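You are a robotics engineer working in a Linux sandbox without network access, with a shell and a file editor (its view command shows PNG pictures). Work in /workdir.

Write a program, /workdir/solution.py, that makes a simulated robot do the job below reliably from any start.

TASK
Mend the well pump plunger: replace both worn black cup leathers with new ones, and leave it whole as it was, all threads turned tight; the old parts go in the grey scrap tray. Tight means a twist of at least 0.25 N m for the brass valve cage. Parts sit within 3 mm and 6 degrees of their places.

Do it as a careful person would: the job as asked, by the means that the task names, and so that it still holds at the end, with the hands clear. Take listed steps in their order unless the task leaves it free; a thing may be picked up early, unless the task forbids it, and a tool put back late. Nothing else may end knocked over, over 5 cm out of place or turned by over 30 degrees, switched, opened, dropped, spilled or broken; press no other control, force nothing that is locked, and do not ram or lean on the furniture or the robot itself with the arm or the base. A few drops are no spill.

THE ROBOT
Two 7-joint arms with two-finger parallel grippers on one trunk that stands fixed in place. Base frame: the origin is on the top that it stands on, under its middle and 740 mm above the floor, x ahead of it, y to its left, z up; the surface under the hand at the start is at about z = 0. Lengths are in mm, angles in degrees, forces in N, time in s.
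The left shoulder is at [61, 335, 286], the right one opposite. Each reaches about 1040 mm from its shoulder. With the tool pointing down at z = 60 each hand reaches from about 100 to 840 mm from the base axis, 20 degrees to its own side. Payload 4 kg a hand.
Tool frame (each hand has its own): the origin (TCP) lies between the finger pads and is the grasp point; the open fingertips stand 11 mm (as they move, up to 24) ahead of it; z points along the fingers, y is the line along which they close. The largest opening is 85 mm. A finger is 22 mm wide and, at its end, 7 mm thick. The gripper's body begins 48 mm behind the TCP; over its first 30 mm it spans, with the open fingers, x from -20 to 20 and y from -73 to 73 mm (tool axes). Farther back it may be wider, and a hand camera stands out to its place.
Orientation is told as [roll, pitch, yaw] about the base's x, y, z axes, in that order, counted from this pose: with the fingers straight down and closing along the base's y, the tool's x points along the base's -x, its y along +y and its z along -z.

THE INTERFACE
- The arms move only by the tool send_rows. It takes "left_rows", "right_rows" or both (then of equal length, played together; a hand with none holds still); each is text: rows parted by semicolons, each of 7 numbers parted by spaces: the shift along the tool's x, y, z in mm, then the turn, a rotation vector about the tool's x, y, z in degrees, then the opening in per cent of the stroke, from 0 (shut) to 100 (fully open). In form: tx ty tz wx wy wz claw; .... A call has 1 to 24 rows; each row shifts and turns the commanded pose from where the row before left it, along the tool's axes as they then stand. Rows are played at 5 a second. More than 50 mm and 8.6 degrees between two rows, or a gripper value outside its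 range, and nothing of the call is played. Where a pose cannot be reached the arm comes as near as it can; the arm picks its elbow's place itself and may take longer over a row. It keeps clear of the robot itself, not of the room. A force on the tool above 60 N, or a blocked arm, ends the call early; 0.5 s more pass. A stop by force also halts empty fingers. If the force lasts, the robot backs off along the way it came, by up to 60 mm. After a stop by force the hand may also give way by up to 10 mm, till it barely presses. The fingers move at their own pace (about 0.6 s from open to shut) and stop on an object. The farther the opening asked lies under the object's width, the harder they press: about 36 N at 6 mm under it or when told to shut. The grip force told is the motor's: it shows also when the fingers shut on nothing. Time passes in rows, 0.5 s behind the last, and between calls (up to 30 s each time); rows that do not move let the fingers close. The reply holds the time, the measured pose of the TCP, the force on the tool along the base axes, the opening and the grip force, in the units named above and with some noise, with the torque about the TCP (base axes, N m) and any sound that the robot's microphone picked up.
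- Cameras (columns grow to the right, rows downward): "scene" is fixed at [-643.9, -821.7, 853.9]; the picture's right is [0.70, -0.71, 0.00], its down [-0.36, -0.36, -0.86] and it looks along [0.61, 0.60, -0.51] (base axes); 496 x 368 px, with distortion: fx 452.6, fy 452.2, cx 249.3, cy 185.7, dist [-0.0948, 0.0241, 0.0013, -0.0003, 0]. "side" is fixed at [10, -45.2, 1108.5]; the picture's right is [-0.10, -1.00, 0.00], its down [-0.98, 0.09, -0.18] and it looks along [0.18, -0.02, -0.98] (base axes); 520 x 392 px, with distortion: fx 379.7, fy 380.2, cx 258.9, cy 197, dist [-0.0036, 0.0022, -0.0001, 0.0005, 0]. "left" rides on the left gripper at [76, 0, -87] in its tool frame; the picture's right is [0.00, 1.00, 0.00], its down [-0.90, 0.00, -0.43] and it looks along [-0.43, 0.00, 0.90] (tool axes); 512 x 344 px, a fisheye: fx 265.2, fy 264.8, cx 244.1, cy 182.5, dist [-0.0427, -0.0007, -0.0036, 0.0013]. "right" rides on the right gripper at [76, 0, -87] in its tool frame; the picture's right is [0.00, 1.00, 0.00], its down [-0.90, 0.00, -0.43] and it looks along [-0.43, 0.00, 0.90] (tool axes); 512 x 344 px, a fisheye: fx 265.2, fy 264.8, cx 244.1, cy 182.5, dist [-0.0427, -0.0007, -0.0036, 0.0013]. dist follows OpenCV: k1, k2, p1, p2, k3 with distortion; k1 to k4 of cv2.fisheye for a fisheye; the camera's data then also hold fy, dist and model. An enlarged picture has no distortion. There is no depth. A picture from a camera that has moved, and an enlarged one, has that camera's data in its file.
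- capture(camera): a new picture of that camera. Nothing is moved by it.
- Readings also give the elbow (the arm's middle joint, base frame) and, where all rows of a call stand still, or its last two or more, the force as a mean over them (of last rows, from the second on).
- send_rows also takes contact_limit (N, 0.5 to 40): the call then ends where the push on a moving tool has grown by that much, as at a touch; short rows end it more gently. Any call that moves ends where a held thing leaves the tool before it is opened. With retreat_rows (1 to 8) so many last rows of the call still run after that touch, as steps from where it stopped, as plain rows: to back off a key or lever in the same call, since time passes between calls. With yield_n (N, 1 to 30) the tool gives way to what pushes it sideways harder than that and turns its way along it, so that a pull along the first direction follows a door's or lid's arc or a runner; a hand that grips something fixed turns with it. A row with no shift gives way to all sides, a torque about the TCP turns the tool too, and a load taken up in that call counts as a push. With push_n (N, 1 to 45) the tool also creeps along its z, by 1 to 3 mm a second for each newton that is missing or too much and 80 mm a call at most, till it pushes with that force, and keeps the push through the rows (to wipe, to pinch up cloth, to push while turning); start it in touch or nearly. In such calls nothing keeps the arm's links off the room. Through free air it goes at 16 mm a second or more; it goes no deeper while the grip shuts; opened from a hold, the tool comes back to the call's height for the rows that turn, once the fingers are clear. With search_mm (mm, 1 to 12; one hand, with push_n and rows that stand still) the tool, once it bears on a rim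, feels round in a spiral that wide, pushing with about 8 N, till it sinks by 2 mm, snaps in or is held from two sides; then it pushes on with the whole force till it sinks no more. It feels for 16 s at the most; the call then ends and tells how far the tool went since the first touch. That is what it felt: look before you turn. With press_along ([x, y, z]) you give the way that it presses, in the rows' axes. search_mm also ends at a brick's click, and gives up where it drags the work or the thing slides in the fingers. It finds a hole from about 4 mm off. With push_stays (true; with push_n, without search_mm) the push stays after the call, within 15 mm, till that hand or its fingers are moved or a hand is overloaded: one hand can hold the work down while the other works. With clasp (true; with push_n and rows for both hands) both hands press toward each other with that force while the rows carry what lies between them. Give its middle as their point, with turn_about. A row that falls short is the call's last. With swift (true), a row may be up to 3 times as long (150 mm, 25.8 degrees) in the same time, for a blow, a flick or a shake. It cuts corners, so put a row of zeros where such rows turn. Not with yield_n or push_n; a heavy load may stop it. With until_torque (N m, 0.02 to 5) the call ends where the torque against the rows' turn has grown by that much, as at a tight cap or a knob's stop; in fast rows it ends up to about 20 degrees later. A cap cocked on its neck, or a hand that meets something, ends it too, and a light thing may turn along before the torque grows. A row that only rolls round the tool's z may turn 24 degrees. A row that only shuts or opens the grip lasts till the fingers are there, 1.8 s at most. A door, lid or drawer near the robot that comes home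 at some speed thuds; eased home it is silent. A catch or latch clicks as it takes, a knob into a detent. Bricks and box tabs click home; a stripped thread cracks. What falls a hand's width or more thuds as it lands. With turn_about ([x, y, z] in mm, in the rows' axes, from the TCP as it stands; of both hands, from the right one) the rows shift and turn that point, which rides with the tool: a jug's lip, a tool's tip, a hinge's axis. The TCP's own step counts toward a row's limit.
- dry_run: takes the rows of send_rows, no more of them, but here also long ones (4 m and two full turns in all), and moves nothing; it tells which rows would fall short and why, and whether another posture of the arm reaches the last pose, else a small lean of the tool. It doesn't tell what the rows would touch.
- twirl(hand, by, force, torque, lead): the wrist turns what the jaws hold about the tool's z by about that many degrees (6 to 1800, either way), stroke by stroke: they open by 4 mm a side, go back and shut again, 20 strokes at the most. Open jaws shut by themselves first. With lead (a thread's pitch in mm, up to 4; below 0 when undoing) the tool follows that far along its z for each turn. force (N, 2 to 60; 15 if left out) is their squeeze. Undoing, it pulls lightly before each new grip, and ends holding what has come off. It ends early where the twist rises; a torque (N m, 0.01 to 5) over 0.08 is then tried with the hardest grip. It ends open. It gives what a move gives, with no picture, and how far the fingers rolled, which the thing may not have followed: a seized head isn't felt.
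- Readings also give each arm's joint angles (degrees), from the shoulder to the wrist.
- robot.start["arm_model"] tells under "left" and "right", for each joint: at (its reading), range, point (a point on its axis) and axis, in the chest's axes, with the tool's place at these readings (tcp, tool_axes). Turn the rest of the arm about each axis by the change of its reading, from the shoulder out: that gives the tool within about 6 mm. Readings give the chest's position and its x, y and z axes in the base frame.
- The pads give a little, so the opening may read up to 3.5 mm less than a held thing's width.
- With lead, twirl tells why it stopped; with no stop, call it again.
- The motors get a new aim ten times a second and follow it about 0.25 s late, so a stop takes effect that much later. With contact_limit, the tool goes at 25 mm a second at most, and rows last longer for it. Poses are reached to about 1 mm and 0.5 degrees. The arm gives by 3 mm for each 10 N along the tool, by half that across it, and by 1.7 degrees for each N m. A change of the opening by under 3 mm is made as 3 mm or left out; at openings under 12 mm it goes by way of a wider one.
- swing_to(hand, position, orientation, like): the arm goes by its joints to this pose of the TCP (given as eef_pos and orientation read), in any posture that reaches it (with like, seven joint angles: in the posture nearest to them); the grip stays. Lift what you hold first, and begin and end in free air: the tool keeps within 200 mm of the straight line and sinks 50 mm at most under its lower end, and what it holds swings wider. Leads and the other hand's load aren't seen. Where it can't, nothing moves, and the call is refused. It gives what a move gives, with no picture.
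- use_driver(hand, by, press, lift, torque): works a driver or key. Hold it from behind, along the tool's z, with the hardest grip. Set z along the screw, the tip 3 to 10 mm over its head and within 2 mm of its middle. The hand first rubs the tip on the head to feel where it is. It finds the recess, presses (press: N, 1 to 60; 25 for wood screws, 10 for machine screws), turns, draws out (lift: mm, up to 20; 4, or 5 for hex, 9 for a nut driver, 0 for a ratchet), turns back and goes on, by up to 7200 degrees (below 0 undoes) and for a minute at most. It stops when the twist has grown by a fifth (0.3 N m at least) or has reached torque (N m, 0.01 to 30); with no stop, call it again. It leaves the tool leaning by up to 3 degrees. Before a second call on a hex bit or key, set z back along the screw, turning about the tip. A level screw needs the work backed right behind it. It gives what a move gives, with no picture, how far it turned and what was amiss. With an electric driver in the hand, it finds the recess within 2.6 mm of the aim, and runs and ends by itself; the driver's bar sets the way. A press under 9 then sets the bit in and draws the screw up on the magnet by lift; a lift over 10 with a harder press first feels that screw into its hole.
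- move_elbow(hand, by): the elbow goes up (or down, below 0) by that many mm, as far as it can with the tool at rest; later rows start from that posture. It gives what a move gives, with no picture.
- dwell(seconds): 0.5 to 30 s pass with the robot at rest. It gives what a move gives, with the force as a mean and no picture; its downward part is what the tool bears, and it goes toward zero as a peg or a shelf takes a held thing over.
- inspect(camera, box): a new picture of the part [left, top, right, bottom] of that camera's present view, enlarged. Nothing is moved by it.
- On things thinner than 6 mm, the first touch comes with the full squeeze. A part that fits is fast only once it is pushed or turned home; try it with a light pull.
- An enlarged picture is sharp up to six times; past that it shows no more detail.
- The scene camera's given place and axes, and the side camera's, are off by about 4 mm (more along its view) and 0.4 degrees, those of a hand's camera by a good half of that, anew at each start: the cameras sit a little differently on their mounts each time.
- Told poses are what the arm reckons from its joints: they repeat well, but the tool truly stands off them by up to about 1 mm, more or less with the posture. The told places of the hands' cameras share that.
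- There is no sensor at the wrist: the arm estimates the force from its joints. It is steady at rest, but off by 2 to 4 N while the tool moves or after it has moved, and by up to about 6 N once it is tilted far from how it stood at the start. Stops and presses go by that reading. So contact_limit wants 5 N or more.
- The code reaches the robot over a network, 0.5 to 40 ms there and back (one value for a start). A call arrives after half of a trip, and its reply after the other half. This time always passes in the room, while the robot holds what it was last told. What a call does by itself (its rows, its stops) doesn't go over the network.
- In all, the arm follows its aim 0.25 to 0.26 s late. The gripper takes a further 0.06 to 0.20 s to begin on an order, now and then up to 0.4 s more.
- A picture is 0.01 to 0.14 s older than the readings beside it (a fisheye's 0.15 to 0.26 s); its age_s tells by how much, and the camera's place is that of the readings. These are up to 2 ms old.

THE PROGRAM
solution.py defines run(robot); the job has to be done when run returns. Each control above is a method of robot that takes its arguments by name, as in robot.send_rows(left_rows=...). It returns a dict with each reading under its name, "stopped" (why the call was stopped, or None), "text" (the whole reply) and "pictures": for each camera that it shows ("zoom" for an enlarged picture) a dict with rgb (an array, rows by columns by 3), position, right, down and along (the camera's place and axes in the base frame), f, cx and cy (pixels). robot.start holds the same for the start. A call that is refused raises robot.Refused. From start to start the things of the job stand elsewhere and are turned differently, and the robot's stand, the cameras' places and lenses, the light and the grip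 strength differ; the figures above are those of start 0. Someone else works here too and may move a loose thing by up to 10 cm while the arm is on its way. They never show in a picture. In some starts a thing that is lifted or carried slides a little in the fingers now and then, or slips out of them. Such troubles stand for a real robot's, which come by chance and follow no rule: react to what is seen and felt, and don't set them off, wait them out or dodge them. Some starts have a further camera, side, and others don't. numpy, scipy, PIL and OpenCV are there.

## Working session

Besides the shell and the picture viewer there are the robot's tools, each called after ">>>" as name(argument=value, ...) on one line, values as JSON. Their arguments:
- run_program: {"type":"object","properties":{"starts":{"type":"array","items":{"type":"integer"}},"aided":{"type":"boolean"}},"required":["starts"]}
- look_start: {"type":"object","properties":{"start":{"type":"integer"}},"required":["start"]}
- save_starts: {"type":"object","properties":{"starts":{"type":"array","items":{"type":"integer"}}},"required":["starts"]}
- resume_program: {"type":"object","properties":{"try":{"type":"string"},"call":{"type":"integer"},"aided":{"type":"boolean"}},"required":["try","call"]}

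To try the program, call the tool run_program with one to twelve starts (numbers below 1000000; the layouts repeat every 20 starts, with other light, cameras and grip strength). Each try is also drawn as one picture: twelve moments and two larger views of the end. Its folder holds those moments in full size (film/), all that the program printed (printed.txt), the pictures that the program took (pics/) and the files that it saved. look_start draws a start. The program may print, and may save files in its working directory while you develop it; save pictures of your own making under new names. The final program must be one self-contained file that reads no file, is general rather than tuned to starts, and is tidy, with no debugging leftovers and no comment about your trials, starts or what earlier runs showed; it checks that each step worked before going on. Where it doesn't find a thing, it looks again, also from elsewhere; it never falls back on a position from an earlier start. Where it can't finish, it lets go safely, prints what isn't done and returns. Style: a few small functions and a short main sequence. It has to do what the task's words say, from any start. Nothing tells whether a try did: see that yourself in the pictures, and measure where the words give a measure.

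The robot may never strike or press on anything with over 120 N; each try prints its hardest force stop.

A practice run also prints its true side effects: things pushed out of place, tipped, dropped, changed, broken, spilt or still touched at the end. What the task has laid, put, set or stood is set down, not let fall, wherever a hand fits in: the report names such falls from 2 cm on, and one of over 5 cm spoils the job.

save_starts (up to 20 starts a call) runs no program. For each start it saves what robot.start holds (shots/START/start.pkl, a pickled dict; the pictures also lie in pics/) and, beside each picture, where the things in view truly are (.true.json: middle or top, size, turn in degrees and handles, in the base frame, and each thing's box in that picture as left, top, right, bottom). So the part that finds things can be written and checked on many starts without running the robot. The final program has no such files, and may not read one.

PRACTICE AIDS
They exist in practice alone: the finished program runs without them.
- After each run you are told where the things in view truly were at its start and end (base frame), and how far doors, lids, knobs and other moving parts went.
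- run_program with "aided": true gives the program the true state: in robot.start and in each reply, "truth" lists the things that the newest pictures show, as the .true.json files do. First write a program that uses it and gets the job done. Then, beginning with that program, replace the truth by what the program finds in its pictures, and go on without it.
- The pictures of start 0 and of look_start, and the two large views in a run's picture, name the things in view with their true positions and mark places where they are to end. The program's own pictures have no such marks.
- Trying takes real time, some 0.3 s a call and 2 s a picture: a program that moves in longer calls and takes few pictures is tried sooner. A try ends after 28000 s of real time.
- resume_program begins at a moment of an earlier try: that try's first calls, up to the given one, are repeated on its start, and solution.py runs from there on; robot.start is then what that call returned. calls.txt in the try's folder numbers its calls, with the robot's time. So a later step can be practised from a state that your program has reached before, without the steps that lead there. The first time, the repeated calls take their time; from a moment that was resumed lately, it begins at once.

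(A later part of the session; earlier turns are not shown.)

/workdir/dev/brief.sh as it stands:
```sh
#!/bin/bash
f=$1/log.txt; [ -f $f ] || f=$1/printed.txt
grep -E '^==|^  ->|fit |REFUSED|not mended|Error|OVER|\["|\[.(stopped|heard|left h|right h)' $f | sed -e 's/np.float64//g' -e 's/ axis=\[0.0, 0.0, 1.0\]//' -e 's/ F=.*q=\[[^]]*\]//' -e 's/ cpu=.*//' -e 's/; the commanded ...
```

```bash
cd /workdir && cat runs/013_start52/printed.txt | head -30; for r in runs/013_*; do echo "#### $r"; grep -E 'False|stopped|heard|twist_home \(|REFUSED' $r/log.txt | grep -v 'F=.*\] $' | sed -e 's/np.float64//g' -e 's/ F=.*q=\[[^]]*\]//' | cut -c1-200 | head -14; done
```

```text
#### runs/013_start44
 105 l go<unscrew<take              t=148.3 p=[210.1, -0.2, 151.5] o=[0.0, 0.2, -179.2] ["stopped in row 4 (left hand): the force on the tool changed by as much as was asked; the commanded pose now li
 114 l go<unscrew<take              t=160.4 p=[210.7, -0.2, 152.4] o=[0.0, 0.3, -178.6] ["stopped in row 4 (left hand): the force on the tool changed by as much as was asked; the commanded pose now li
 123 l go<unscrew<take              t=172.6 p=[210.6, -0.6, 153.3] o=[-0.2, 0.2, -177.6] ["stopped in row 4 (left hand): the force on the tool changed by as much as was asked; the commanded pose now l
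 141 l go<lower<set_down            t=197.1 p=[269.8, 132.9, 65.5] o=[0.1, -0.5, 90.3] ["stopped in row 4 (left hand): the force on the tool changed by as much as was asked; the commanded pose now lie
 167 l go<lower<set_down            t=225.2 p=[220.4, -215.6, 37.8] o=[0.1, -6.7, 60.3] ["stopped in row 3 (left hand): the force on the tool changed by as much as was asked; the commanded pose now li
 189 l go<lower<set_down            t=252.4 p=[299.4, -106.5, 38.1] o=[0.0, 0.1, 45.2] ["stopped in row 4 (left hand): the force on the tool changed by as much as was asked; the commanded pose now lie
 215 l go<lower<set_down            t=283.6 p=[220.9, -287.1, 26.5] o=[0.0, -5.4, 59.8] ["stopped in row 4 (left hand): the force on the tool changed by as much as was asked; the commanded pose now li
 240 l go<lower<set_down            t=314.7 p=[215.7, -2.6, 72.4] o=[-0.1, -15.5, 165.1] ["stopped in row 3 (left hand): the force on the tool changed by as much as was asked; the commanded pose now l
 256 l go<rise<take                 t=332.2 p=[299.5, -106.7, 104.8] o=[-0.3, -0.1, 45.3] ['stopped in row 4 (left hand): the held thing left the tool; the commanded pose is now the measured one']
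  -> take False
 283 l go<lower<set_down            t=360.8 p=[210.0, -0.7, 89.1] o=[0.1, 0.1, 74.9] ["stopped in row 3 (left hand): the force on the tool changed by as much as was asked; the commanded pose now lies 
 309 r go<lower<set_down            t=399.9 p=[210.2, 1.9, 97.9] o=[-0.2, -0.1, -75.1] ["stopped in row 4 (right hand): the force on the tool changed by as much as was asked; the commanded pose now li
 331 r go<lower<set_down            t=422.9 p=[210.2, 0.2, 154.1] o=[0.0, -0.6, -74.6] ["stopped in row 3 (right hand): the force on the tool changed by as much as was asked; the commanded pose now li
 379 r roll<screw_on<fit_cage       t=500.4 p=[210.6, -0.5, 150.4] o=[-0.1, 0.0, -46.8] ['stopped in row 5 (right hand): the torque grew by the amount asked; the commanded pose is now the measured one
#### runs/013_start49
 106 l go<unscrew<take              t=144.7 p=[210.6, 49.9, 151.6] o=[-0.1, 0.0, -176.9] ["stopped in row 4 (left hand): the force on the tool changed by as much as was asked; the commanded pose now l
 115 l go<unscrew<take              t=157.1 p=[211.0, 50.0, 152.4] o=[0.0, 0.5, -176.8] ["stopped in row 4 (left hand): the force on the tool changed by as much as was asked; the commanded pose now li
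 124 l go<unscrew<take              t=169.0 p=[210.2, 49.8, 153.0] o=[-0.1, 0.3, -176.8] ["stopped in row 4 (left hand): the force on the tool changed by as much as was asked; the commanded pose now l
 142 l go<lower<set_down            t=192.7 p=[285.5, 169.9, 65.4] o=[-0.1, -0.3, 104.9] ["stopped in row 3 (left hand): the force on the tool changed by as much as was asked; the commanded pose now l
 168 l go<lower<set_down            t=220.3 p=[221.0, -165.6, 28.8] o=[-0.1, -6.4, 60.2] ["stopped in row 3 (left hand): the force on the tool changed by as much as was asked; the commanded pose now l
 190 l go<lower<set_down            t=246.3 p=[299.1, -56.3, 38.3] o=[0.0, -0.3, 45.1] ["stopped in row 4 (left hand): the force on the tool changed by as much as was asked; the commanded pose now lie
 216 l go<lower<set_down            t=276.1 p=[221.7, -237.0, 29.3] o=[-0.3, -5.7, 60.2] ["stopped in row 3 (left hand): the force on the tool changed by as much as was asked; the commanded pose now l
 244 r go<lower<set_down            t=317.0 p=[209.2, 50.2, 71.2] o=[0.0, 0.2, -15.0] ["stopped in row 3 (right hand): the force on the tool changed by as much as was asked; the commanded pose now lie
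 269 r go<lower<set_down            t=343.6 p=[209.4, 49.8, 90.2] o=[0.2, 0.0, -74.9] ["stopped in row 4 (right hand): the force on the tool changed by as much as was asked; the commanded pose now lie
 292 r go<lower<set_down            t=372.6 p=[207.2, 53.9, 100.6] o=[0.1, -14.6, -60.2] ["stopped in row 3 (right hand): the force on the tool changed by as much as was asked; the commanded pose now 
 314 r go<lower<set_down            t=394.6 p=[210.2, 50.2, 154.0] o=[0.0, -0.5, -75.2] ["stopped in row 3 (right hand): the force on the tool changed by as much as was asked; the commanded pose now l
 398 r roll<screw_on<fit_cage       t=533.2 p=[210.0, 50.2, 146.8] o=[0.1, -0.2, -49.0] ['stopped in row 10 (right hand): the torque grew by the amount asked; the commanded pose is now the measured on
  -> twist_home (False, 0.13, 0.08, 26.0)
 437 r roll<screw_on<fit_cage       t=584.7 p=[210.3, 49.9, 145.5] o=[0.0, -0.2, -89.5] ['stopped in row 22 (right hand): the torque grew by the amount asked; the commanded pose is now the measured on
#### runs/013_start50
 107 l go<unscrew<take              t=154.0 p=[210.1, -50.1, 151.3] o=[-0.1, 0.0, -179.4] ["stopped in row 4 (left hand): the force on the tool changed by as much as was asked; the commanded pose now 
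 116 l go<unscrew<take              t=165.9 p=[208.9, -50.0, 152.4] o=[-0.1, -0.1, -179.9] ["stopped in row 4 (left hand): the force on the tool changed by as much as was asked; the commanded pose now
 125 l go<unscrew<take              t=178.5 p=[209.5, -50.1, 153.1] o=[0.0, 0.0, -179.8] ["stopped in row 4 (left hand): the force on the tool changed by as much as was asked; the commanded pose now l
 143 l go<lower<set_down            t=203.5 p=[254.3, 84.9, 65.2] o=[0.1, -0.2, 90.2] ["stopped in row 3 (left hand): the force on the tool changed by as much as was asked; the commanded pose now lies
 169 l go<lower<set_down            t=231.2 p=[219.9, -267.8, 37.8] o=[-0.4, -6.6, 59.9] ["stopped in row 4 (left hand): the force on the tool changed by as much as was asked; the commanded pose now l
 191 l go<lower<set_down            t=257.9 p=[298.4, -156.7, 38.1] o=[0.0, 0.4, 45.0] ["stopped in row 4 (left hand): the force on the tool changed by as much as was asked; the commanded pose now lie
 218 l go<lower<set_down            t=291.1 p=[229.1, -330.1, 32.4] o=[-0.4, -20.7, -150.2] ["stopped in row 4 (left hand): the force on the tool changed by as much as was asked; the commanded pose no
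 243 l go<lower<set_down            t=322.0 p=[204.9, -52.1, 72.5] o=[-0.2, -15.5, 15.1] ["stopped in row 4 (left hand): the force on the tool changed by as much as was asked; the commanded pose now l
 268 l go<lower<set_down            t=348.4 p=[210.0, -50.8, 88.8] o=[0.0, 0.0, 74.9] ["stopped in row 3 (left hand): the force on the tool changed by as much as was asked; the commanded pose now lies
 294 r go<lower<set_down            t=385.6 p=[210.9, -48.6, 99.6] o=[-0.2, -0.1, -74.8] ["stopped in row 3 (right hand): the force on the tool changed by as much as was asked; the commanded pose now 
 316 r go<lower<set_down            t=408.4 p=[210.3, -48.1, 154.4] o=[0.0, -0.3, -74.8] ["stopped in row 4 (right hand): the force on the tool changed by as much as was asked; the commanded pose now 
 420 r roll<screw_on<fit_cage       t=592.4 p=[211.4, -49.2, 145.3] o=[0.1, 0.0, -23.3] ['stopped in row 4 (right hand): the torque grew by the amount asked; the commanded pose is now the measured one
  -> twist_home (True, 0.49, -0.16, 26.3)
#### runs/013_start51
 107 l go<unscrew<take              t=150.2 p=[310.6, 100.0, 151.4] o=[-0.1, 0.0, -179.4] ["stopped in row 4 (left hand): the force on the tool changed by as much as was asked; the commanded pose now 
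 116 l go<unscrew<take              t=161.9 p=[310.4, 99.9, 152.2] o=[-0.2, 0.0, -179.4] ["stopped in row 4 (left hand): the force on the tool changed by as much as was asked; the commanded pose now l
 125 l go<unscrew<take              t=173.6 p=[310.4, 99.9, 153.0] o=[-0.2, -0.2, -178.9] ["stopped in row 4 (left hand): the force on the tool changed by as much as was asked; the commanded pose now 
 143 l go<lower<set_down            t=199.2 p=[190.7, 82.8, 65.0] o=[-0.1, -0.2, 74.8] ["stopped in row 3 (left hand): the force on the tool changed by as much as was asked; the commanded pose now lie
 169 l go<lower<set_down            t=226.8 p=[320.7, -116.6, 31.2] o=[-0.2, -7.0, 60.0] ["stopped in row 2 (left hand): the force on the tool changed by as much as was asked; the commanded pose now l
 191 l go<lower<set_down            t=252.6 p=[385.5, 234.3, 37.8] o=[0.2, 0.5, 119.9] ["stopped in row 3 (left hand): the force on the tool changed by as much as was asked; the commanded pose now lie
 217 l go<lower<set_down            t=282.8 p=[320.6, -187.6, 31.0] o=[-0.1, -6.7, 60.3] ["stopped in row 3 (left hand): the force on the tool changed by as much as was asked; the commanded pose now l
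 242 l go<lower<set_down            t=312.7 p=[310.8, 100.7, 70.3] o=[0.1, 0.4, 165.2] ["stopped in row 3 (left hand): the force on the tool changed by as much as was asked; the commanded pose now lie
 267 l go<lower<set_down            t=338.7 p=[310.7, 100.2, 88.9] o=[-0.1, 0.0, 90.1] ["stopped in row 3 (left hand): the force on the tool changed by as much as was asked; the commanded pose now lie
 293 r go<lower<set_down            t=375.7 p=[310.4, 99.4, 99.1] o=[0.3, 0.5, -74.8] ["stopped in row 3 (right hand): the force on the tool changed by as much as was asked; the commanded pose now lie
 315 r go<lower<set_down            t=397.3 p=[310.1, 100.0, 154.1] o=[-0.3, 0.5, -74.8] ["stopped in row 3 (right hand): the force on the tool changed by as much as was asked; the commanded pose now 
 345 r roll<screw_on<fit_cage       t=445.3 p=[310.2, 100.1, 151.7] o=[-0.1, -0.1, -122.5] ['stopped in row 16 (right hand): the torque grew by the amount asked; the commanded pose is now the measured
  -> twist_home (False, 0.06, 0.03, 26.0)
 439 r roll<screw_on<fit_cage       t=592.3 p=[310.2, 99.8, 144.7] o=[-0.1, -0.1, -72.8] ['stopped in row 14 (right hand): the torque grew by the amount asked; the commanded pose is now the measured o
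#### runs/013_start52
 114 l go<unscrew<take              t=159.3 p=[310.9, 0.2, 152.5] o=[-0.2, 0.1, -177.7] ["stopped in row 4 (left hand): the force on the tool changed by as much as was asked; the commanded pose now li
 123 l go<unscrew<take              t=171.8 p=[310.6, 0.1, 153.1] o=[0.0, 0.0, -177.4] ["stopped in row 4 (left hand): the force on the tool changed by as much as was asked; the commanded pose now lie
 141 l go<lower<set_down            t=196.1 p=[310.2, 133.6, 65.6] o=[0.1, -0.8, 105.0] ["stopped in row 4 (left hand): the force on the tool changed by as much as was asked; the commanded pose now li
 167 l go<lower<set_down            t=225.4 p=[322.3, -214.1, 39.6] o=[-0.1, -7.9, 59.7] ["stopped in row 3 (left hand): the force on the tool changed by as much as was asked; the commanded pose now l
  -> set_down False
 176 l go<lower<set_down            t=239.6 p=[317.8, -291.5, 44.1] o=[-0.1, 6.6, -134.9] ["stopped in row 3 (left hand): the force on the tool changed by as much as was asked; the commanded pose now 
 198 l go<lower<set_down            t=268.0 p=[189.4, 75.4, 38.4] o=[0.1, 0.3, 74.7] ["stopped in row 3 (left hand): the force on the tool changed by as much as was asked; the commanded pose now lies 
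 224 l go<lower<set_down            t=298.3 p=[321.9, -216.2, 30.7] o=[0.2, -7.1, 59.6] ["stopped in row 3 (left hand): the force on the tool changed by as much as was asked; the commanded pose now li
 249 l go<lower<set_down            t=327.0 p=[309.5, 0.1, 71.4] o=[0.0, 0.5, 14.7] ["stopped in row 4 (left hand): the force on the tool changed by as much as was asked; the commanded pose now lies o
 274 l go<lower<set_down            t=355.1 p=[309.8, -0.1, 94.8] o=[0.1, -0.4, 90.2] ["stopped in row 4 (left hand): the force on the tool changed by as much as was asked; the commanded pose now lies
 297 l go<lower<set_down            t=384.1 p=[310.4, 0.3, 98.5] o=[0.2, 0.0, 90.0] ["stopped in row 4 (left hand): the force on the tool changed by as much as was asked; the commanded pose now lies o
 319 l go<lower<set_down            t=409.5 p=[310.2, 0.2, 163.1] o=[0.2, 0.4, 90.0] ["stopped in row 4 (left hand): the force on the tool changed by as much as was asked; the commanded pose now lies 
 405 l roll<screw_on<fit_cage       t=564.9 p=[309.7, -0.4, 146.2] o=[0.0, 0.3, 57.4] ['stopped in row 16 (left hand): the torque grew by the amount asked; the commanded pose is now the measured one']
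  -> twist_home (False, 0.27, -0.01, 25.9)
#### runs/013_start53
 107 l go<unscrew<take              t=144.2 p=[260.1, 0.3, 151.8] o=[-0.1, -0.1, -176.7] ["stopped in row 4 (left hand): the force on the tool changed by as much as was asked; the commanded pose now l
 116 l go<unscrew<take              t=156.2 p=[259.9, 0.2, 152.3] o=[0.0, 0.1, -177.0] ["stopped in row 4 (left hand): the force on the tool changed by as much as was asked; the commanded pose now lie
 125 l go<unscrew<take              t=167.7 p=[260.7, 0.3, 153.3] o=[0.0, 0.2, -176.3] ["stopped in row 4 (left hand): the force on the tool changed by as much as was asked; the commanded pose now lie
 143 l go<lower<set_down            t=191.4 p=[320.7, 224.8, 65.5] o=[-0.1, -0.5, 119.7] ["stopped in row 3 (left hand): the force on the tool changed by as much as was asked; the commanded pose now l
 169 l go<lower<set_down            t=220.1 p=[270.3, -216.0, 38.6] o=[-0.1, -6.9, 60.4] ["stopped in row 3 (left hand): the force on the tool changed by as much as was asked; the commanded pose now l
 191 l go<lower<set_down            t=246.1 p=[349.8, -104.9, 38.0] o=[0.4, 0.7, 45.2] ["stopped in row 3 (left hand): the force on the tool changed by as much as was asked; the commanded pose now lie
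 217 l go<lower<set_down            t=275.8 p=[271.5, -289.8, 30.9] o=[-0.2, -7.1, 60.3] ["stopped in row 3 (left hand): the force on the tool changed by as much as was asked; the commanded pose now l
 239 l go<lower<set_down            t=301.2 p=[255.3, -1.1, 116.9] o=[0.0, -5.0, 15.3] ["stopped in row 4 (left hand): the force on the tool changed by as much as was asked; the commanded pose now lie
 240 l set_down<put<move            t=308.8 p=[258.4, 0.2, 72.1] o=[-0.2, -2.6, 14.4] ['the left tool went since the first touch: [2.6, 1.2, -42.2]', 'stopped in row 3 (left hand): it sank and bears a
 265 l go<lower<set_down            t=334.9 p=[259.5, 0.0, 89.5] o=[0.2, 0.3, 75.1] ["stopped in row 3 (left hand): the force on the tool changed by as much as was asked; the commanded pose now lies o
< truncated lines 86-91 >
...d; the commanded pose now li
 115 l go<unscrew<take              t=157.0 p=[160.8, 49.9, 152.4] o=[0.0, 0.1, -179.8] ["stopped in row 4 (left hand): the force on the tool changed by as much as was asked; the commanded pose now li
 124 l go<unscrew<take              t=169.5 p=[159.4, 50.0, 153.3] o=[0.0, 0.2, -179.8] ["stopped in row 4 (left hand): the force on the tool changed by as much as was asked; the commanded pose now li
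 142 l go<lower<set_down            t=194.0 p=[249.8, -56.4, 65.3] o=[-0.1, -0.4, 74.7] ["stopped in row 4 (left hand): the force on the tool changed by as much as was asked; the commanded pose now li
 168 l go<lower<set_down            t=221.7 p=[170.3, -166.1, 30.5] o=[-0.2, -6.4, 60.1] ["stopped in row 3 (left hand): the force on the tool changed by as much as was asked; the commanded pose now l
 190 l go<lower<set_down            t=248.8 p=[25.4, -145.5, 38.5] o=[-0.1, 0.2, 45.2] ["stopped in row 3 (left hand): the force on the tool changed by as much as was asked; the commanded pose now lie
 216 l go<lower<set_down            t=279.4 p=[172.3, -240.0, 31.9] o=[0.1, -6.6, 120.0] ["stopped in row 3 (left hand): the force on the tool changed by as much as was asked; the commanded pose now l
  -> set_down False
 225 l go<lower<set_down            t=289.1 p=[168.6, -248.2, 33.9] o=[-0.1, 15.8, 119.9] ["stopped in row 3 (left hand): the force on the tool changed by as much as was asked; the commanded pose now 
  -> take False
 266 r go<lower<set_down            t=343.4 p=[160.7, 49.9, 71.1] o=[0.1, 0.1, -15.1] ["stopped in row 3 (right hand): the force on the tool changed by as much as was asked; the commanded pose now lie
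 294 l go<lower<set_down            t=381.1 p=[160.2, 50.6, 89.6] o=[-0.1, 0.6, 74.9] ["stopped in row 3 (left hand): the force on the tool changed by as much as was asked; the commanded pose now lies
 320 r go<lower<set_down            t=416.8 p=[159.9, 50.2, 99.7] o=[0.1, 0.4, -44.9] ["stopped in row 4 (right hand): the force on the tool changed by as much as was asked; the commanded pose now lie
 342 r go<lower<set_down            t=439.5 p=[160.0, 50.3, 154.2] o=[-0.1, 0.0, -60.1] ["stopped in row 3 (right hand): the force on the tool changed by as much as was asked; the commanded pose now l
#### runs/013_start55
 106 l go<unscrew<take              t=154.5 p=[160.8, 49.4, 151.3] o=[-0.1, 0.1, -178.3] ["stopped in row 4 (left hand): the force on the tool changed by as much as was asked; the commanded pose now l
 115 l go<unscrew<take              t=166.6 p=[161.0, 49.5, 152.2] o=[-0.1, 0.0, -177.9] ["stopped in row 4 (left hand): the force on the tool changed by as much as was asked; the commanded pose now l
 124 l go<unscrew<take              t=178.6 p=[160.6, 49.3, 153.1] o=[-0.1, 0.1, -177.5] ["stopped in row 4 (left hand): the force on the tool changed by as much as was asked; the commanded pose now l
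 142 l go<lower<set_down            t=203.1 p=[249.8, -57.5, 65.1] o=[0.0, -0.6, 74.8] ["stopped in row 4 (left hand): the force on the tool changed by as much as was asked; the commanded pose now lie
 168 l go<lower<set_down            t=231.0 p=[167.7, -168.2, 39.2] o=[-0.1, -8.1, 59.9] ["stopped in row 3 (left hand): the force on the tool changed by as much as was asked; the commanded pose now l
  -> set_down False
 177 l go<lower<set_down            t=242.4 p=[175.5, -243.9, 38.2] o=[0.1, -16.0, 120.0] ["stopped in row 3 (left hand): the force on the tool changed by as much as was asked; the commanded pose now 
 199 l go<lower<set_down            t=269.6 p=[24.8, -146.6, 37.4] o=[-0.1, 0.4, 45.3] ["stopped in row 3 (left hand): the force on the tool changed by as much as was asked; the commanded pose now lie
 225 l go<lower<set_down            t=299.8 p=[169.8, -169.0, 30.6] o=[-0.2, -7.1, 60.0] ["stopped in row 3 (left hand): the force on the tool changed by as much as was asked; the commanded pose now l
 253 r go<lower<set_down            t=340.7 p=[163.8, 48.6, 73.4] o=[0.2, 10.9, -15.0] ["stopped in row 3 (right hand): the force on the tool changed by as much as was asked; the commanded pose now li
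 281 l go<lower<set_down            t=378.0 p=[159.9, 47.8, 89.2] o=[-0.2, -0.9, 75.1] ["stopped in row 3 (left hand): the force on the tool changed by as much as was asked; the commanded pose now lie
 301 r go<carry<put                 t=405.8 p=[75.1, 85.2, 140.6] o=[0.2, -15.0, -46.1] ['heard: thud', 'stopped in row 4 (right hand): the held thing left the tool; the commanded pose is now the meas
  -> put False
 325 r go<lower<set_down            t=431.4 p=[156.0, 51.8, 100.8] o=[0.0, -15.1, -30.1] ["stopped in row 3 (right hand): the force on the tool changed by as much as was asked; the commanded pose now 
#### runs/013_start56
 107 l go<unscrew<take              t=154.0 p=[310.0, -100.0, 151.4] o=[-0.1, 0.0, -179.0] ["stopped in row 4 (left hand): the force on the tool changed by as much as was asked; the commanded pose now
 116 l go<unscrew<take              t=165.7 p=[310.0, -100.1, 152.6] o=[-0.2, 0.3, -178.7] ["stopped in row 4 (left hand): the force on the tool changed by as much as was asked; the commanded pose now
 125 l go<unscrew<take              t=178.1 p=[310.3, -100.0, 153.3] o=[-0.2, 0.2, -178.2] ["stopped in row 4 (left hand): the force on the tool changed by as much as was asked; the commanded pose now
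 143 l go<lower<set_down            t=204.1 p=[190.5, -84.8, 65.3] o=[0.0, -0.5, 60.2] ["stopped in row 3 (left hand): the force on the tool changed by as much as was asked; the commanded pose now lie
 172 r go<lower<set_down            t=243.7 p=[320.0, -310.0, 36.3] o=[0.0, -6.5, -119.7] ["stopped in row 2 (right hand): the force on the tool changed by as much as was asked; the commanded pose now
  -> set_down False
 181 r go<lower<set_down            t=253.8 p=[320.0, -381.0, 35.1] o=[-0.3, -9.1, -135.0] ["stopped in row 2 (right hand): the force on the tool changed by as much as was asked; the commanded pose no
 203 r go<lower<set_down            t=280.3 p=[369.9, 35.3, 42.3] o=[0.0, -0.2, -90.1] ["stopped in row 3 (right hand): the force on the tool changed by as much as was asked; the commanded pose now li
  -> set_down False
 212 r go<lower<set_down            t=291.8 p=[189.6, 64.6, 41.8] o=[0.1, 0.0, -75.0] ["stopped in row 4 (right hand): the force on the tool changed by as much as was asked; the commanded pose now lie
 238 r go<lower<set_down            t=322.2 p=[319.4, -310.0, 29.6] o=[0.0, -6.4, -119.9] ["stopped in row 3 (right hand): the force on the tool changed by as much as was asked; the commanded pose now
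 263 r go<lower<set_down            t=351.1 p=[309.3, -100.3, 72.3] o=[0.3, -0.7, -165.1] ["stopped in row 3 (right hand): the force on the tool changed by as much as was asked; the commanded pose now
 288 r go<lower<set_down            t=379.6 p=[308.7, -101.3, 88.5] o=[-0.2, 0.0, -89.8] ["stopped in row 3 (right hand): the force on the tool changed by as much as was asked; the commanded pose now 
 311 r go<lower<set_down            t=407.6 p=[309.9, -99.5, 98.7] o=[-0.2, -0.5, -89.9] ["stopped in row 3 (right hand): the force on the tool changed by as much as was asked; the commanded pose now 
#### runs/013_start57
 106 l go<unscrew<take              t=148.2 p=[309.6, 50.1, 151.5] o=[-0.2, 0.0, -178.1] ["stopped in row 4 (left hand): the force on the tool changed by as much as was asked; the commanded pose now l
 115 l go<unscrew<take              t=160.2 p=[309.9, 50.2, 152.3] o=[-0.1, 0.0, -177.8] ["stopped in row 4 (left hand): the force on the tool changed by as much as was asked; the commanded pose now l
 124 l go<unscrew<take              t=172.1 p=[310.6, 50.2, 153.1] o=[0.1, 0.0, -177.9] ["stopped in row 4 (left hand): the force on the tool changed by as much as was asked; the commanded pose now li
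 142 l go<lower<set_down            t=196.8 p=[188.9, 47.6, 65.1] o=[0.2, -0.3, 74.7] ["stopped in row 4 (left hand): the force on the tool changed by as much as was asked; the commanded pose now lies
 168 l go<lower<set_down            t=224.4 p=[320.0, -166.9, 30.6] o=[0.1, -7.0, 59.9] ["stopped in row 3 (left hand): the force on the tool changed by as much as was asked; the commanded pose now li
 182 l go<rise<take                 t=239.2 p=[308.8, 50.0, 119.2] o=[-0.3, 0.0, 89.8] ['stopped in row 7 (left hand): the held thing left the tool; the commanded pose is now the measured one']
  -> take False
 204 l go<lower<set_down            t=265.3 p=[354.2, 185.0, 38.3] o=[0.0, -0.1, 120.1] ["stopped in row 3 (left hand): the force on the tool changed by as much as was asked; the commanded pose now li
 230 l go<lower<set_down            t=295.9 p=[319.3, -237.6, 31.7] o=[-0.2, -6.6, 59.6] ["stopped in row 3 (left hand): the force on the tool changed by as much as was asked; the commanded pose now l
 252 l go<lower<set_down            t=323.0 p=[303.6, 51.3, 115.5] o=[-0.3, 14.9, 165.3] ["stopped in row 4 (left hand): the force on the tool changed by as much as was asked; the commanded pose now l
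 278 l go<lower<set_down            t=372.3 p=[309.6, 50.9, 88.5] o=[0.1, 0.0, 90.0] ["stopped in row 4 (left hand): the force on the tool changed by as much as was asked; the commanded pose now lies 
 304 r go<lower<set_down            t=408.1 p=[309.7, 50.2, 99.2] o=[0.1, 0.1, -89.8] ["stopped in row 3 (right hand): the force on the tool changed by as much as was asked; the commanded pose now lie
 326 r go<lower<set_down            t=430.7 p=[310.2, 49.7, 153.7] o=[0.0, 0.4, -90.2] ["stopped in row 4 (right hand): the force on the tool changed by as much as was asked; the commanded pose now li
 421 r roll<screw_on<fit_cage       t=597.2 p=[310.5, 50.1, 145.1] o=[0.0, -0.2, -148.6] ['stopped in row 22 (right hand): the torque grew by the amount asked; the commanded pose is now the measured o
#### runs/013_start58
 105 l go<unscrew<take              t=152.2 p=[159.8, 50.3, 151.6] o=[-0.1, 0.2, -177.3] ["stopped in row 4 (left hand): the force on the tool changed by as much as was asked; the commanded pose now l
 114 l go<unscrew<take              t=163.8 p=[160.3, 50.3, 152.4] o=[-0.3, 0.0, -176.7] ["stopped in row 4 (left hand): the force on the tool changed by as much as was asked; the commanded pose now l
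 123 l go<unscrew<take              t=175.7 p=[160.4, 50.2, 153.3] o=[-0.2, 0.3, -176.3] ["stopped in row 4 (left hand): the force on the tool changed by as much as was asked; the commanded pose now l
 141 l go<lower<set_down            t=200.3 p=[250.7, -54.3, 65.3] o=[0.1, -0.1, 75.0] ["stopped in row 4 (left hand): the force on the tool changed by as much as was asked; the commanded pose now lie
 167 l go<lower<set_down            t=227.9 p=[170.9, -165.4, 29.5] o=[-0.2, -6.7, 60.5] ["stopped in row 3 (left hand): the force on the tool changed by as much as was asked; the commanded pose now l
 189 l go<lower<set_down            t=255.8 p=[24.6, -145.3, 39.2] o=[0.1, -0.1, 44.9] ["stopped in row 3 (left hand): the force on the tool changed by as much as was asked; the commanded pose now lie
 215 l go<lower<set_down            t=286.7 p=[173.4, -239.7, 31.8] o=[0.1, -5.7, 120.2] ["stopped in row 3 (left hand): the force on the tool changed by as much as was asked; the commanded pose now l
 243 r go<lower<set_down            t=328.9 p=[159.6, 49.3, 71.2] o=[0.1, 0.6, -15.1] ["stopped in row 3 (right hand): the force on the tool changed by as much as was asked; the commanded pose now lie
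 271 l go<lower<set_down            t=367.4 p=[160.1, 50.6, 88.6] o=[-0.1, -0.3, 74.7] ["stopped in row 3 (left hand): the force on the tool changed by as much as was asked; the commanded pose now lie
 294 l go<lower<set_down            t=393.1 p=[165.8, 40.6, 101.3] o=[0.0, -30.6, 120.0] ["stopped in row 4 (left hand): the force on the tool changed by as much as was asked; the commanded pose now l
 316 l go<lower<set_down            t=416.1 p=[160.0, 49.9, 154.1] o=[-0.1, 0.6, 75.2] ["stopped in row 4 (left hand): the force on the tool changed by as much as was asked; the commanded pose now lie
 420 l roll<screw_on<fit_cage       t=595.0 p=[160.5, 49.5, 144.9] o=[0.0, -0.1, 133.8] ['stopped in row 3 (left hand): the torque grew by the amount asked; the commanded pose is now the measured one'
  -> twist_home (True, 0.64, -0.08, 26.5)
#### runs/013_start59
 106 l go<unscrew<take              t=144.1 p=[309.4, 0.0, 151.2] o=[-0.1, -0.2, 177.9] ["stopped in row 4 (left hand): the force on the tool changed by as much as was asked; the commanded pose now li
 115 l go<unscrew<take              t=155.8 p=[310.6, 0.2, 152.0] o=[0.0, 0.1, 177.9] ["stopped in row 4 (left hand): the force on the tool changed by as much as was asked; the commanded pose now lies
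 124 l go<unscrew<take              t=167.7 p=[309.9, 0.1, 152.9] o=[-0.2, 0.4, 177.8] ["stopped in row 4 (left hand): the force on the tool changed by as much as was asked; the commanded pose now lie
 133 l go<unscrew<take              t=179.8 p=[310.2, 0.2, 153.8] o=[-0.1, 0.0, 177.8] ["stopped in row 4 (left hand): the force on the tool changed by as much as was asked; the commanded pose now lie
 151 l go<lower<set_down            t=203.9 p=[189.6, 59.0, 65.1] o=[0.1, 0.0, 74.9] ["stopped in row 3 (left hand): the force on the tool changed by as much as was asked; the commanded pose now lies 
 177 l go<lower<set_down            t=231.8 p=[321.3, -214.6, 31.8] o=[0.1, -7.1, 59.8] ["stopped in row 2 (left hand): the force on the tool changed by as much as was asked; the commanded pose now li
  -> set_down False
 185 l go<lower<set_down            t=244.6 p=[316.8, -289.8, 31.1] o=[-0.1, 5.7, -135.2] ["stopped in row 4 (left hand): the force on the tool changed by as much as was asked; the commanded pose now 
 207 l go<lower<set_down            t=273.0 p=[310.6, 135.4, 38.9] o=[0.2, 0.3, 105.0] ["stopped in row 3 (left hand): the force on the tool changed by as much as was asked; the commanded pose now lie
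 233 l go<lower<set_down            t=304.3 p=[321.3, -218.4, 31.2] o=[0.0, -5.6, 60.3] ["stopped in row 3 (left hand): the force on the tool changed by as much as was asked; the commanded pose now li
 258 l go<lower<set_down            t=330.6 p=[310.4, 0.5, 71.4] o=[0.0, -0.3, 14.6] ["stopped in row 3 (left hand): the force on the tool changed by as much as was asked; the commanded pose now lies 
 283 l go<lower<set_down            t=358.4 p=[310.2, 1.7, 92.4] o=[-0.1, -0.1, 89.8] ["stopped in row 3 (left hand): the force on the tool changed by as much as was asked; the commanded pose now lies
 309 r go<lower<set_down            t=397.6 p=[310.6, -0.7, 98.7] o=[0.3, -0.2, -89.9] ["stopped in row 3 (right hand): the force on the tool changed by as much as was asked; the commanded pose now li
 331 r go<lower<set_down            t=421.2 p=[310.2, -0.8, 154.1] o=[-0.2, 0.1, -89.6] ["stopped in row 4 (right hand): the force on the tool changed by as much as was asked; the commanded pose now l
```

```bash
cd /workdir && bash dev/brief.sh runs/013_start52 170 | tail -n +150 | head -40; for r in 44 54 55 57; do echo "### $r"; grep -B3 -A12 -E 'held thing left|-> take False' runs/013_start$r/log.txt | sed -e 's/np.float64//g' -e 's/ F=.*q=\[[^]]*\]//' -e 's/ cpu=.*//' -e 's/; the commanded pose.*//' | cut -c1-190 | head -24; done
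```

```text
  -> twist_home (False, 0.27, -0.01, 25.9)
       fit valve cage from [310.3, 0.5, 139.1] -> [310.8, 0.6, 138.3] yaw=38.1 score=0.78 tint=[0.21, 0.93, -0.78]
       fit valve cage from [310.3, 0.5, 138.3] -> [310.4, 0.2, 137.6] yaw=-21.5 score=0.78 tint=[0.27, 1.03, -0.8]
 444 l roll<screw_on<fit_cage       t=612.7 p=[309.9, 0.1, 145.1] o=[0.0, 0.2, 144.1] ['stopped in row 5 (left hand): the torque grew by the amount asked
  -> twist_home (True, 0.77, 0.02, 26.3)
       fit valve cage from [310.3, 0.5, 137.6] -> [310.3, 0.9, 137.5] yaw=135.1 score=0.71 tint=[0.11, 0.73, -0.55]
  -> screw_on True
== find scrap tray
       fit scrap tray from [645.0, 45.0, 33.0] -> [645.6, 44.4, 33.0] yaw=5.2 score=0.34 tint=[-0.11, -0.02, 0.15]
       fit scrap tray from [645.0, -25.0, 33.0] -> [645.6, -28.1, 33.0] yaw=81.8 score=0.28 tint=[-0.11, -0.02, 0.17]
       fit scrap tray from [620.0, -170.0, 33.0] -> [623.1, -170.0, 33.0] yaw=173.2 score=0.26 tint=[-0.11, -0.02, 0.04]
       fit scrap tray from [615.0, -75.0, 33.0] -> [615.0, -71.2, 33.0] yaw=172.7 score=0.34 tint=[-0.11, -0.02, 0.1]
       fit scrap tray from [615.0, -71.2, 33.0] -> [615.0, -66.8, 33.0] yaw=172.7 score=0.42 tint=[-0.11, -0.01, 0.15]
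  -> find found
       fit worn leather from [322.7, -285.8, 21.0] -> [308.5, -300.1, 21.0] yaw=-134.9 score=0.00 tint=[0.0, 0.0, 0.0]
== find worn leather
       fit worn leather from [-20.0, 420.0, 17.0] -> [-20.6, 420.6, 17.0] yaw=-0.0 score=0.33 tint=[-0.07, -0.06, -1.44]
       fit worn leather from [357.5, 582.5, 17.0] -> [360.0, 581.2, 17.0] yaw=-0.0 score=0.24 tint=[-0.02, -0.0, -1.42]
       fit worn leather from [205.0, 585.0, 17.0] -> [205.6, 583.8, 17.0] yaw=-0.0 score=0.23 tint=[-0.02, -0.01, -1.43]
       fit worn leather from [160.0, 582.5, 17.0] -> [160.6, 581.2, 17.0] yaw=-0.0 score=0.23 tint=[-0.02, 0.0, -1.42]
       fit worn leather from [-20.6, 420.6, 17.0] -> [-25.1, 410.1, 17.0] yaw=-0.0 score=0.12 tint=[-0.07, -0.04, -1.19]
       fit worn leather from [322.5, -285.0, 17.0] -> [321.9, -285.0, 17.0] yaw=-0.0 score=0.73 tint=[-0.05, -0.03, -1.37]
       fit worn leather from [-45.0, -430.0, 17.0] -> [-45.6, -430.0, 17.0] yaw=-0.0 score=0.28 tint=[-0.02, 0.05, -1.89]
       fit worn leather from [55.0, -277.5, 17.0] -> [57.5, -273.8, 17.0] yaw=-0.0 score=0.26 tint=[0.01, 0.01, -0.53]
       fit worn leather from [480.0, -277.5, 17.0] -> [477.5, -275.0, 17.0] yaw=-0.0 score=0.24 tint=[0.0, 0.0, -0.53]
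       fit worn leather from [321.9, -285.0, 17.0] -> [324.1, -288.8, 17.0] yaw=-0.0 score=0.64 tint=[-0.01, -0.0, -1.23]
  -> find found
== move worn leather
  -> grasp ('right', 240, 0)
       fit worn leather from [324.1, -288.8, 17.0] -> [321.9, -288.8, 17.0] yaw=-0.0 score=0.74 tint=[-0.01, 0.01, -1.15]
       fit worn leather from [321.9, -288.8, 17.0] -> [321.1, -288.8, 17.0] yaw=-0.0 score=0.63 tint=[-0.02, 0.01, -1.31]
  -> take True
       fit scrap tray from [615.0, -66.8, 33.0] -> [680.3, -19.3, 33.0] yaw=172.3 score=0.29 tint=[-0.09, 0.01, 0.01]
== find scrap tray
       fit scrap tray from [105.0, -270.0, 33.0] -> [105.6, -270.0, 33.0] yaw=14.1 score=0.29 tint=[-0.04, 0.01, -1.45]
       fit scrap tray from [140.0, -345.0, 33.0] -> [141.2, -345.0, 33.0] yaw=18.8 score=0.25 tint=[-0.07, 0.01, -1.22]
       fit scrap tray from [75.0, -300.0, 33.0] -> [77.5, -298.8, 33.0] yaw=120.0 score=0.17 tint=[-0.09, -0.07, -1.45]
       fit scrap tray from [105.6, -270.0, 33.0] -> [95.9, -271.5, 33.0] yaw=13.1 score=0.29 tint=[-0.03, 0.0, -1.59]
       fit scrap tray from [141.2, -345.0, 33.0] -> [130.0, -351.0, 33.0] yaw=19.9 score=0.27 tint=[-0.05, 0.01, -1.33]
       fit scrap tray from [620.0, -235.0, 33.0] -> [609.4, -231.9, 33.0] yaw=166.6 score=0.47 tint=[-0.21, -0.18, -0.98]
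### 44
 254 l go<lower<take                t=330.1 p=[299.6, -106.1, 36.8] o=[-0.2, -0.1, 45.3] 
 255 l grip<take<move               t=331.0 p=[299.7, -106.2, 37.1] o=[-0.3, -0.1, 45.3] 
        TRUTH bronze spacer [([300.0, -105.0, 12.0], -120.0, 0)]
 256 l go<rise<take                 t=332.2 p=[299.5, -106.7, 104.8] o=[-0.3, -0.1, 45.3] ['stopped in row 4 (left hand): the held thing left the tool
        TRUTH bronze spacer [([301.0, -107.0, 12.0], -122.0, 0)]
 257 l grip<take<move               t=333.3 p=[299.7, -106.7, 104.7] o=[-0.3, -0.1, 45.3] 
  -> take False
== find spacer
 258 l go<rise<travel               t=334.4 p=[299.6, -106.3, 200.6] o=[-0.2, 0.1, 45.3] 
 259 l go<travel<sightings          t=335.9 p=[299.9, -106.4, 300.3] o=[0.2, -0.2, 75.0] 
 261 l capture view<sightings<find
       fit spacer from [302.5, -107.5, 24.0] -> [301.2, -108.8, 24.0] yaw=-0.0 axis=[0.0, 0.0, 1.0] score=0.74 tint=[0.31, 0.36, -0.39]
       fit spacer from [600.0, 30.0, 24.0] -> [600.6, 30.0, 24.0] yaw=-0.0 axis=[0.0, 0.0, 1.0] score=0.26 tint=[0.21, 0.25, -0.55]
 263 l inspect zoom<look<find
       fit spacer from [301.2, -108.8, 24.0] -> [301.1, -107.2, 24.0] yaw=-0.0 axis=[0.0, 0.0, 1.0] score=0.81 tint=[0.34, 0.42, -0.47]
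  -> find found
  -> grasp ('left', 45, 0)
 264 l go<travel<take               t=339.8 p=[301.1, -107.0, 199.6] o=[-0.1, 0.1, 44.8] 
 265 l go<travel<take               t=341.0 p=[301.7, -107.6, 117.5] o=[-0.1, 0.1, 44.9] 
### 54
        TRUTH new tan cup leather [([243.0, 155.0, 9.0], -90.0, 0)]
 240 r inspect zoom<look<still_there
       fit new leather from [198.3, 181.8, 17.0] -> [193.9, 189.3, 17.0] yaw=-0.0 axis=[0.0, 0.0, 1.0] score=0.05 tint=[0.03, 0.02, -0.35]
  -> take False
== find new leather
 241 r go<rise<travel               t=316.7 p=[197.6, 181.8, 199.4] o=[0.0, -0.2, -60.0] 
 242 r go<travel<sightings          t=317.8 p=[198.5, 182.0, 300.5] o=[0.0, -0.1, -59.9] 
 244 r capture view<sightings<find
       fit new leather from [240.0, 157.5, 17.0] -> [241.2, 156.2, 17.0] yaw=-0.0 axis=[0.0, 0.0, 1.0] score=0.67 tint=[0.23, 0.43, -0.55]
       fit new leather from [532.5, 110.0, 17.0] -> [532.5, 110.0, 17.0] yaw=-0.0 axis=[0.0, 0.0, 1.0] score=0.32 tint=[0.08, 0.24, -0.86]
       fit new leather from [250.0, -42.5, 17.0] -> [250.0, -43.8, 17.0] yaw=-0.0 axis=[0.0, 0.0, 1.0] score=0.32 tint=[0.11, 0.19, -0.53]
       fit new leather from [572.5, 510.0, 17.0] -> [573.1, 510.6, 17.0] yaw=-0.0 axis=[0.0, 0.0, 1.0] score=0.32 tint=[0.27, 0.76, -1.34]
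 246 r inspect zoom<look<find
       fit new leather from [241.2, 156.2, 17.0] -> [243.2, 154.8, 17.0] yaw=-0.0 axis=[0.0, 0.0, 1.0] score=0.92 tint=[0.25, 0.43, -0.65]
  -> find found
  -> grasp ('right', 0, 0)
### 55
 300 r go<rise<take                 t=404.6 p=[5.4, 113.4, 140.7] o=[0.0, -15.1, -60.0] 
        TRUTH new tan cup leather [([7.0, 110.0, 125.0], 62.0, 0)]
  -> take True
 301 r go<carry<put                 t=405.8 p=[75.1, 85.2, 140.6] o=[0.2, -15.0, -46.1] ['heard: thud', 'stopped in row 4 (right hand): the held thing left the tool
        TRUTH new tan cup leather [([40.0, 97.0, 9.0], 47.0, 0)]
  -> put False
== find new leather
 302 r go<rise<travel               t=406.9 p=[75.5, 85.5, 200.2] o=[-0.1, -14.9, -29.9] 
 303 r go<travel<sightings          t=408.6 p=[78.3, 80.8, 300.0] o=[0.2, -0.2, -75.3] 
 305 r capture view<sightings<find
       fit new leather from [40.0, 97.5, 17.0] -> [38.8, 96.9, 17.0] yaw=-0.0 axis=[0.0, 0.0, 1.0] score=0.71 tint=[0.23, 0.41, -0.77]
       fit new leather from [245.0, -45.0, 17.0] -> [245.6, -45.0, 17.0] yaw=-0.0 axis=[0.0, 0.0, 1.0] score=0.34 tint=[0.12, 0.22, -0.59]
 307 r inspect zoom<look<find
       fit new leather from [38.8, 96.9, 17.0] -> [39.3, 95.6, 17.0] yaw=-0.0 axis=[0.0, 0.0, 1.0] score=0.91 tint=[0.22, 0.39, -0.63]
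  -> find found
  -> grasp ('right', 285, -15)
### 57
 180 l go<lower<take                t=236.1 p=[308.6, 50.0, 90.4] o=[-0.3, -0.1, 89.9] 
 181 l grip<take<move               t=237.7 p=[309.0, 50.0, 90.5] o=[-0.2, -0.2, 90.4] 
        TRUTH bronze spacer [([309.0, 50.0, 64.0], -90.0, 0)]
 182 l go<rise<take                 t=239.2 p=[308.8, 50.0, 119.2] o=[-0.3, 0.0, 89.8] ['stopped in row 7 (left hand): the held thing left the tool
        TRUTH worn black cup leather [([309.0, 50.0, 57.0], -90.0, 0)]
 183 l grip<take<move               t=240.2 p=[308.8, 49.9, 119.3] o=[-0.3, 0.1, 89.8] 
  -> take False
== find spacer
 184 l go<rise<travel               t=241.3 p=[308.9, 50.5, 199.8] o=[-0.4, 0.2, 89.9] 
 185 l go<travel<sightings          t=242.4 p=[309.8, 49.6, 300.4] o=[0.3, -0.1, 89.8] 
 187 l inspect zoom<look<find
       fit spacer from [309.3, 50.2, 76.0] -> [308.6, 50.0, 76.8] yaw=-0.0 axis=[0.0, 0.0, 1.0] score=0.65 tint=[0.35, 0.44, -0.54]
  -> find found
  -> grasp ('left', 135, 0)
 188 l go<travel<take               t=245.3 p=[308.1, 49.7, 200.2] o=[0.2, -0.3, 135.4] 
 189 l go<travel<take               t=246.1 p=[309.5, 49.7, 169.7] o=[0.0, 0.1, 134.9] 
 191 l inspect zoom<look<still_there
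       fit spacer from [309.3, 50.2, 76.8] -> [309.1, 49.9, 77.2] yaw=-0.0 axis=[0.0, 0.0, 1.0] score=0.54 tint=[0.33, 0.42, -0.53]
 192 l go<take<move                 t=248.1 p=[309.2, 50.6, 118.2] o=[0.0, 0.1, 134.9] 
```

```bash
cd /workdir && for r in runs/013_*; do echo "$r $(grep -E 'twist_home \(' $r/log.txt | tr '\n' ' ')"; done; grep -h -A3 'the .* tool went since' runs/013_*/log.txt | sed -e 's/np.float64//g' -e 's/ F=.*q=\[[^]]*\]//' -e 's/ cpu=.*//' | cut -c1-330
```

```text
runs/013_start44   -> twist_home (False, -0.15, -0.29, 26.0)   -> twist_home (True, 0.49, -0.03, 27.2) 
runs/013_start49   -> twist_home (False, 0.13, 0.08, 26.0)   -> twist_home (False, 0.27, 0.1, 26.0)   -> twist_home (False, 0.44, 0.11, 26.0)   -> twist_home (True, 0.79, 0.15, 26.8) 
runs/013_start50   -> twist_home (True, 0.49, -0.16, 26.3) 
runs/013_start51   -> twist_home (False, 0.06, 0.03, 26.0)   -> twist_home (True, 0.51, -0.12, 26.8) 
runs/013_start52   -> twist_home (False, 0.27, -0.01, 25.9)   -> twist_home (True, 0.77, 0.02, 26.3) 
runs/013_start53   -> twist_home (False, 0.03, -0.15, 25.9)   -> twist_home (False, 0.11, -0.13, 25.9)   -> twist_home (False, -0.09, 0.02, 25.9)   -> twist_home (False, 0.05, 0.09, 25.9)   -> twist_home (False, 0.21, -0.04, 25.9)   -> twist_home (True, 0.78, 0.13, 26.4) 
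runs/013_start54   -> twist_home (True, 0.65, -0.02, 25.9) 
runs/013_start55   -> twist_home (True, 0.61, 0.0, 26.0) 
runs/013_start56   -> twist_home (False, -0.03, -0.12, 25.9)   -> twist_home (False, 0.36, -0.1, 26.8)   -> twist_home (True, 0.59, 0.0, 27.2) 
runs/013_start57   -> twist_home (True, 0.49, -0.12, 25.9) 
runs/013_start58   -> twist_home (True, 0.64, -0.08, 26.5) 
runs/013_start59   -> twist_home (False, 0.0, 0.14, 26.0)   -> twist_home (False, 0.11, 0.1, 26.0)   -> twist_home (False, 0.23, 0.19, 26.0)   -> twist_home (False, 0.04, 0.03, 26.0)   -> twist_home (True, 0.73, 0.1, 26.0) 
 240 l set_down<put<move            t=308.8 p=[258.4, 0.2, 72.1] o=[-0.2, -2.6, 14.4] ['the left tool went since the first touch: [2.6, 1.2, -42.2]', 'stopped in row 3 (left hand): it sank and bears again, or is held from two sides; the commanded pose is now the measured one']
        TRUTH new tan cup leather [([259.0, 0.0, 57.0], 123.0, 2)]
  -> set_down True
 241 l grip<put<move                t=309.9 p=[258.4, 0.2, 72.0] o=[-0.2, -2.6, 14.4] 
--
 253 l set_down<put<move            t=344.8 p=[303.4, 52.7, 72.7] o=[-0.3, 15.1, 165.3] ['the left tool went since the first touch: [-0.4, 1.4, -0.2]']
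        TRUTH new tan cup leather [([310.0, 51.0, 57.0], -160.0, 0)]
  -> set_down True
 254 l grip<put<move                t=346.3 p=[303.0, 52.6, 72.7] o=[-0.3, 15.0, 165.3] 
```

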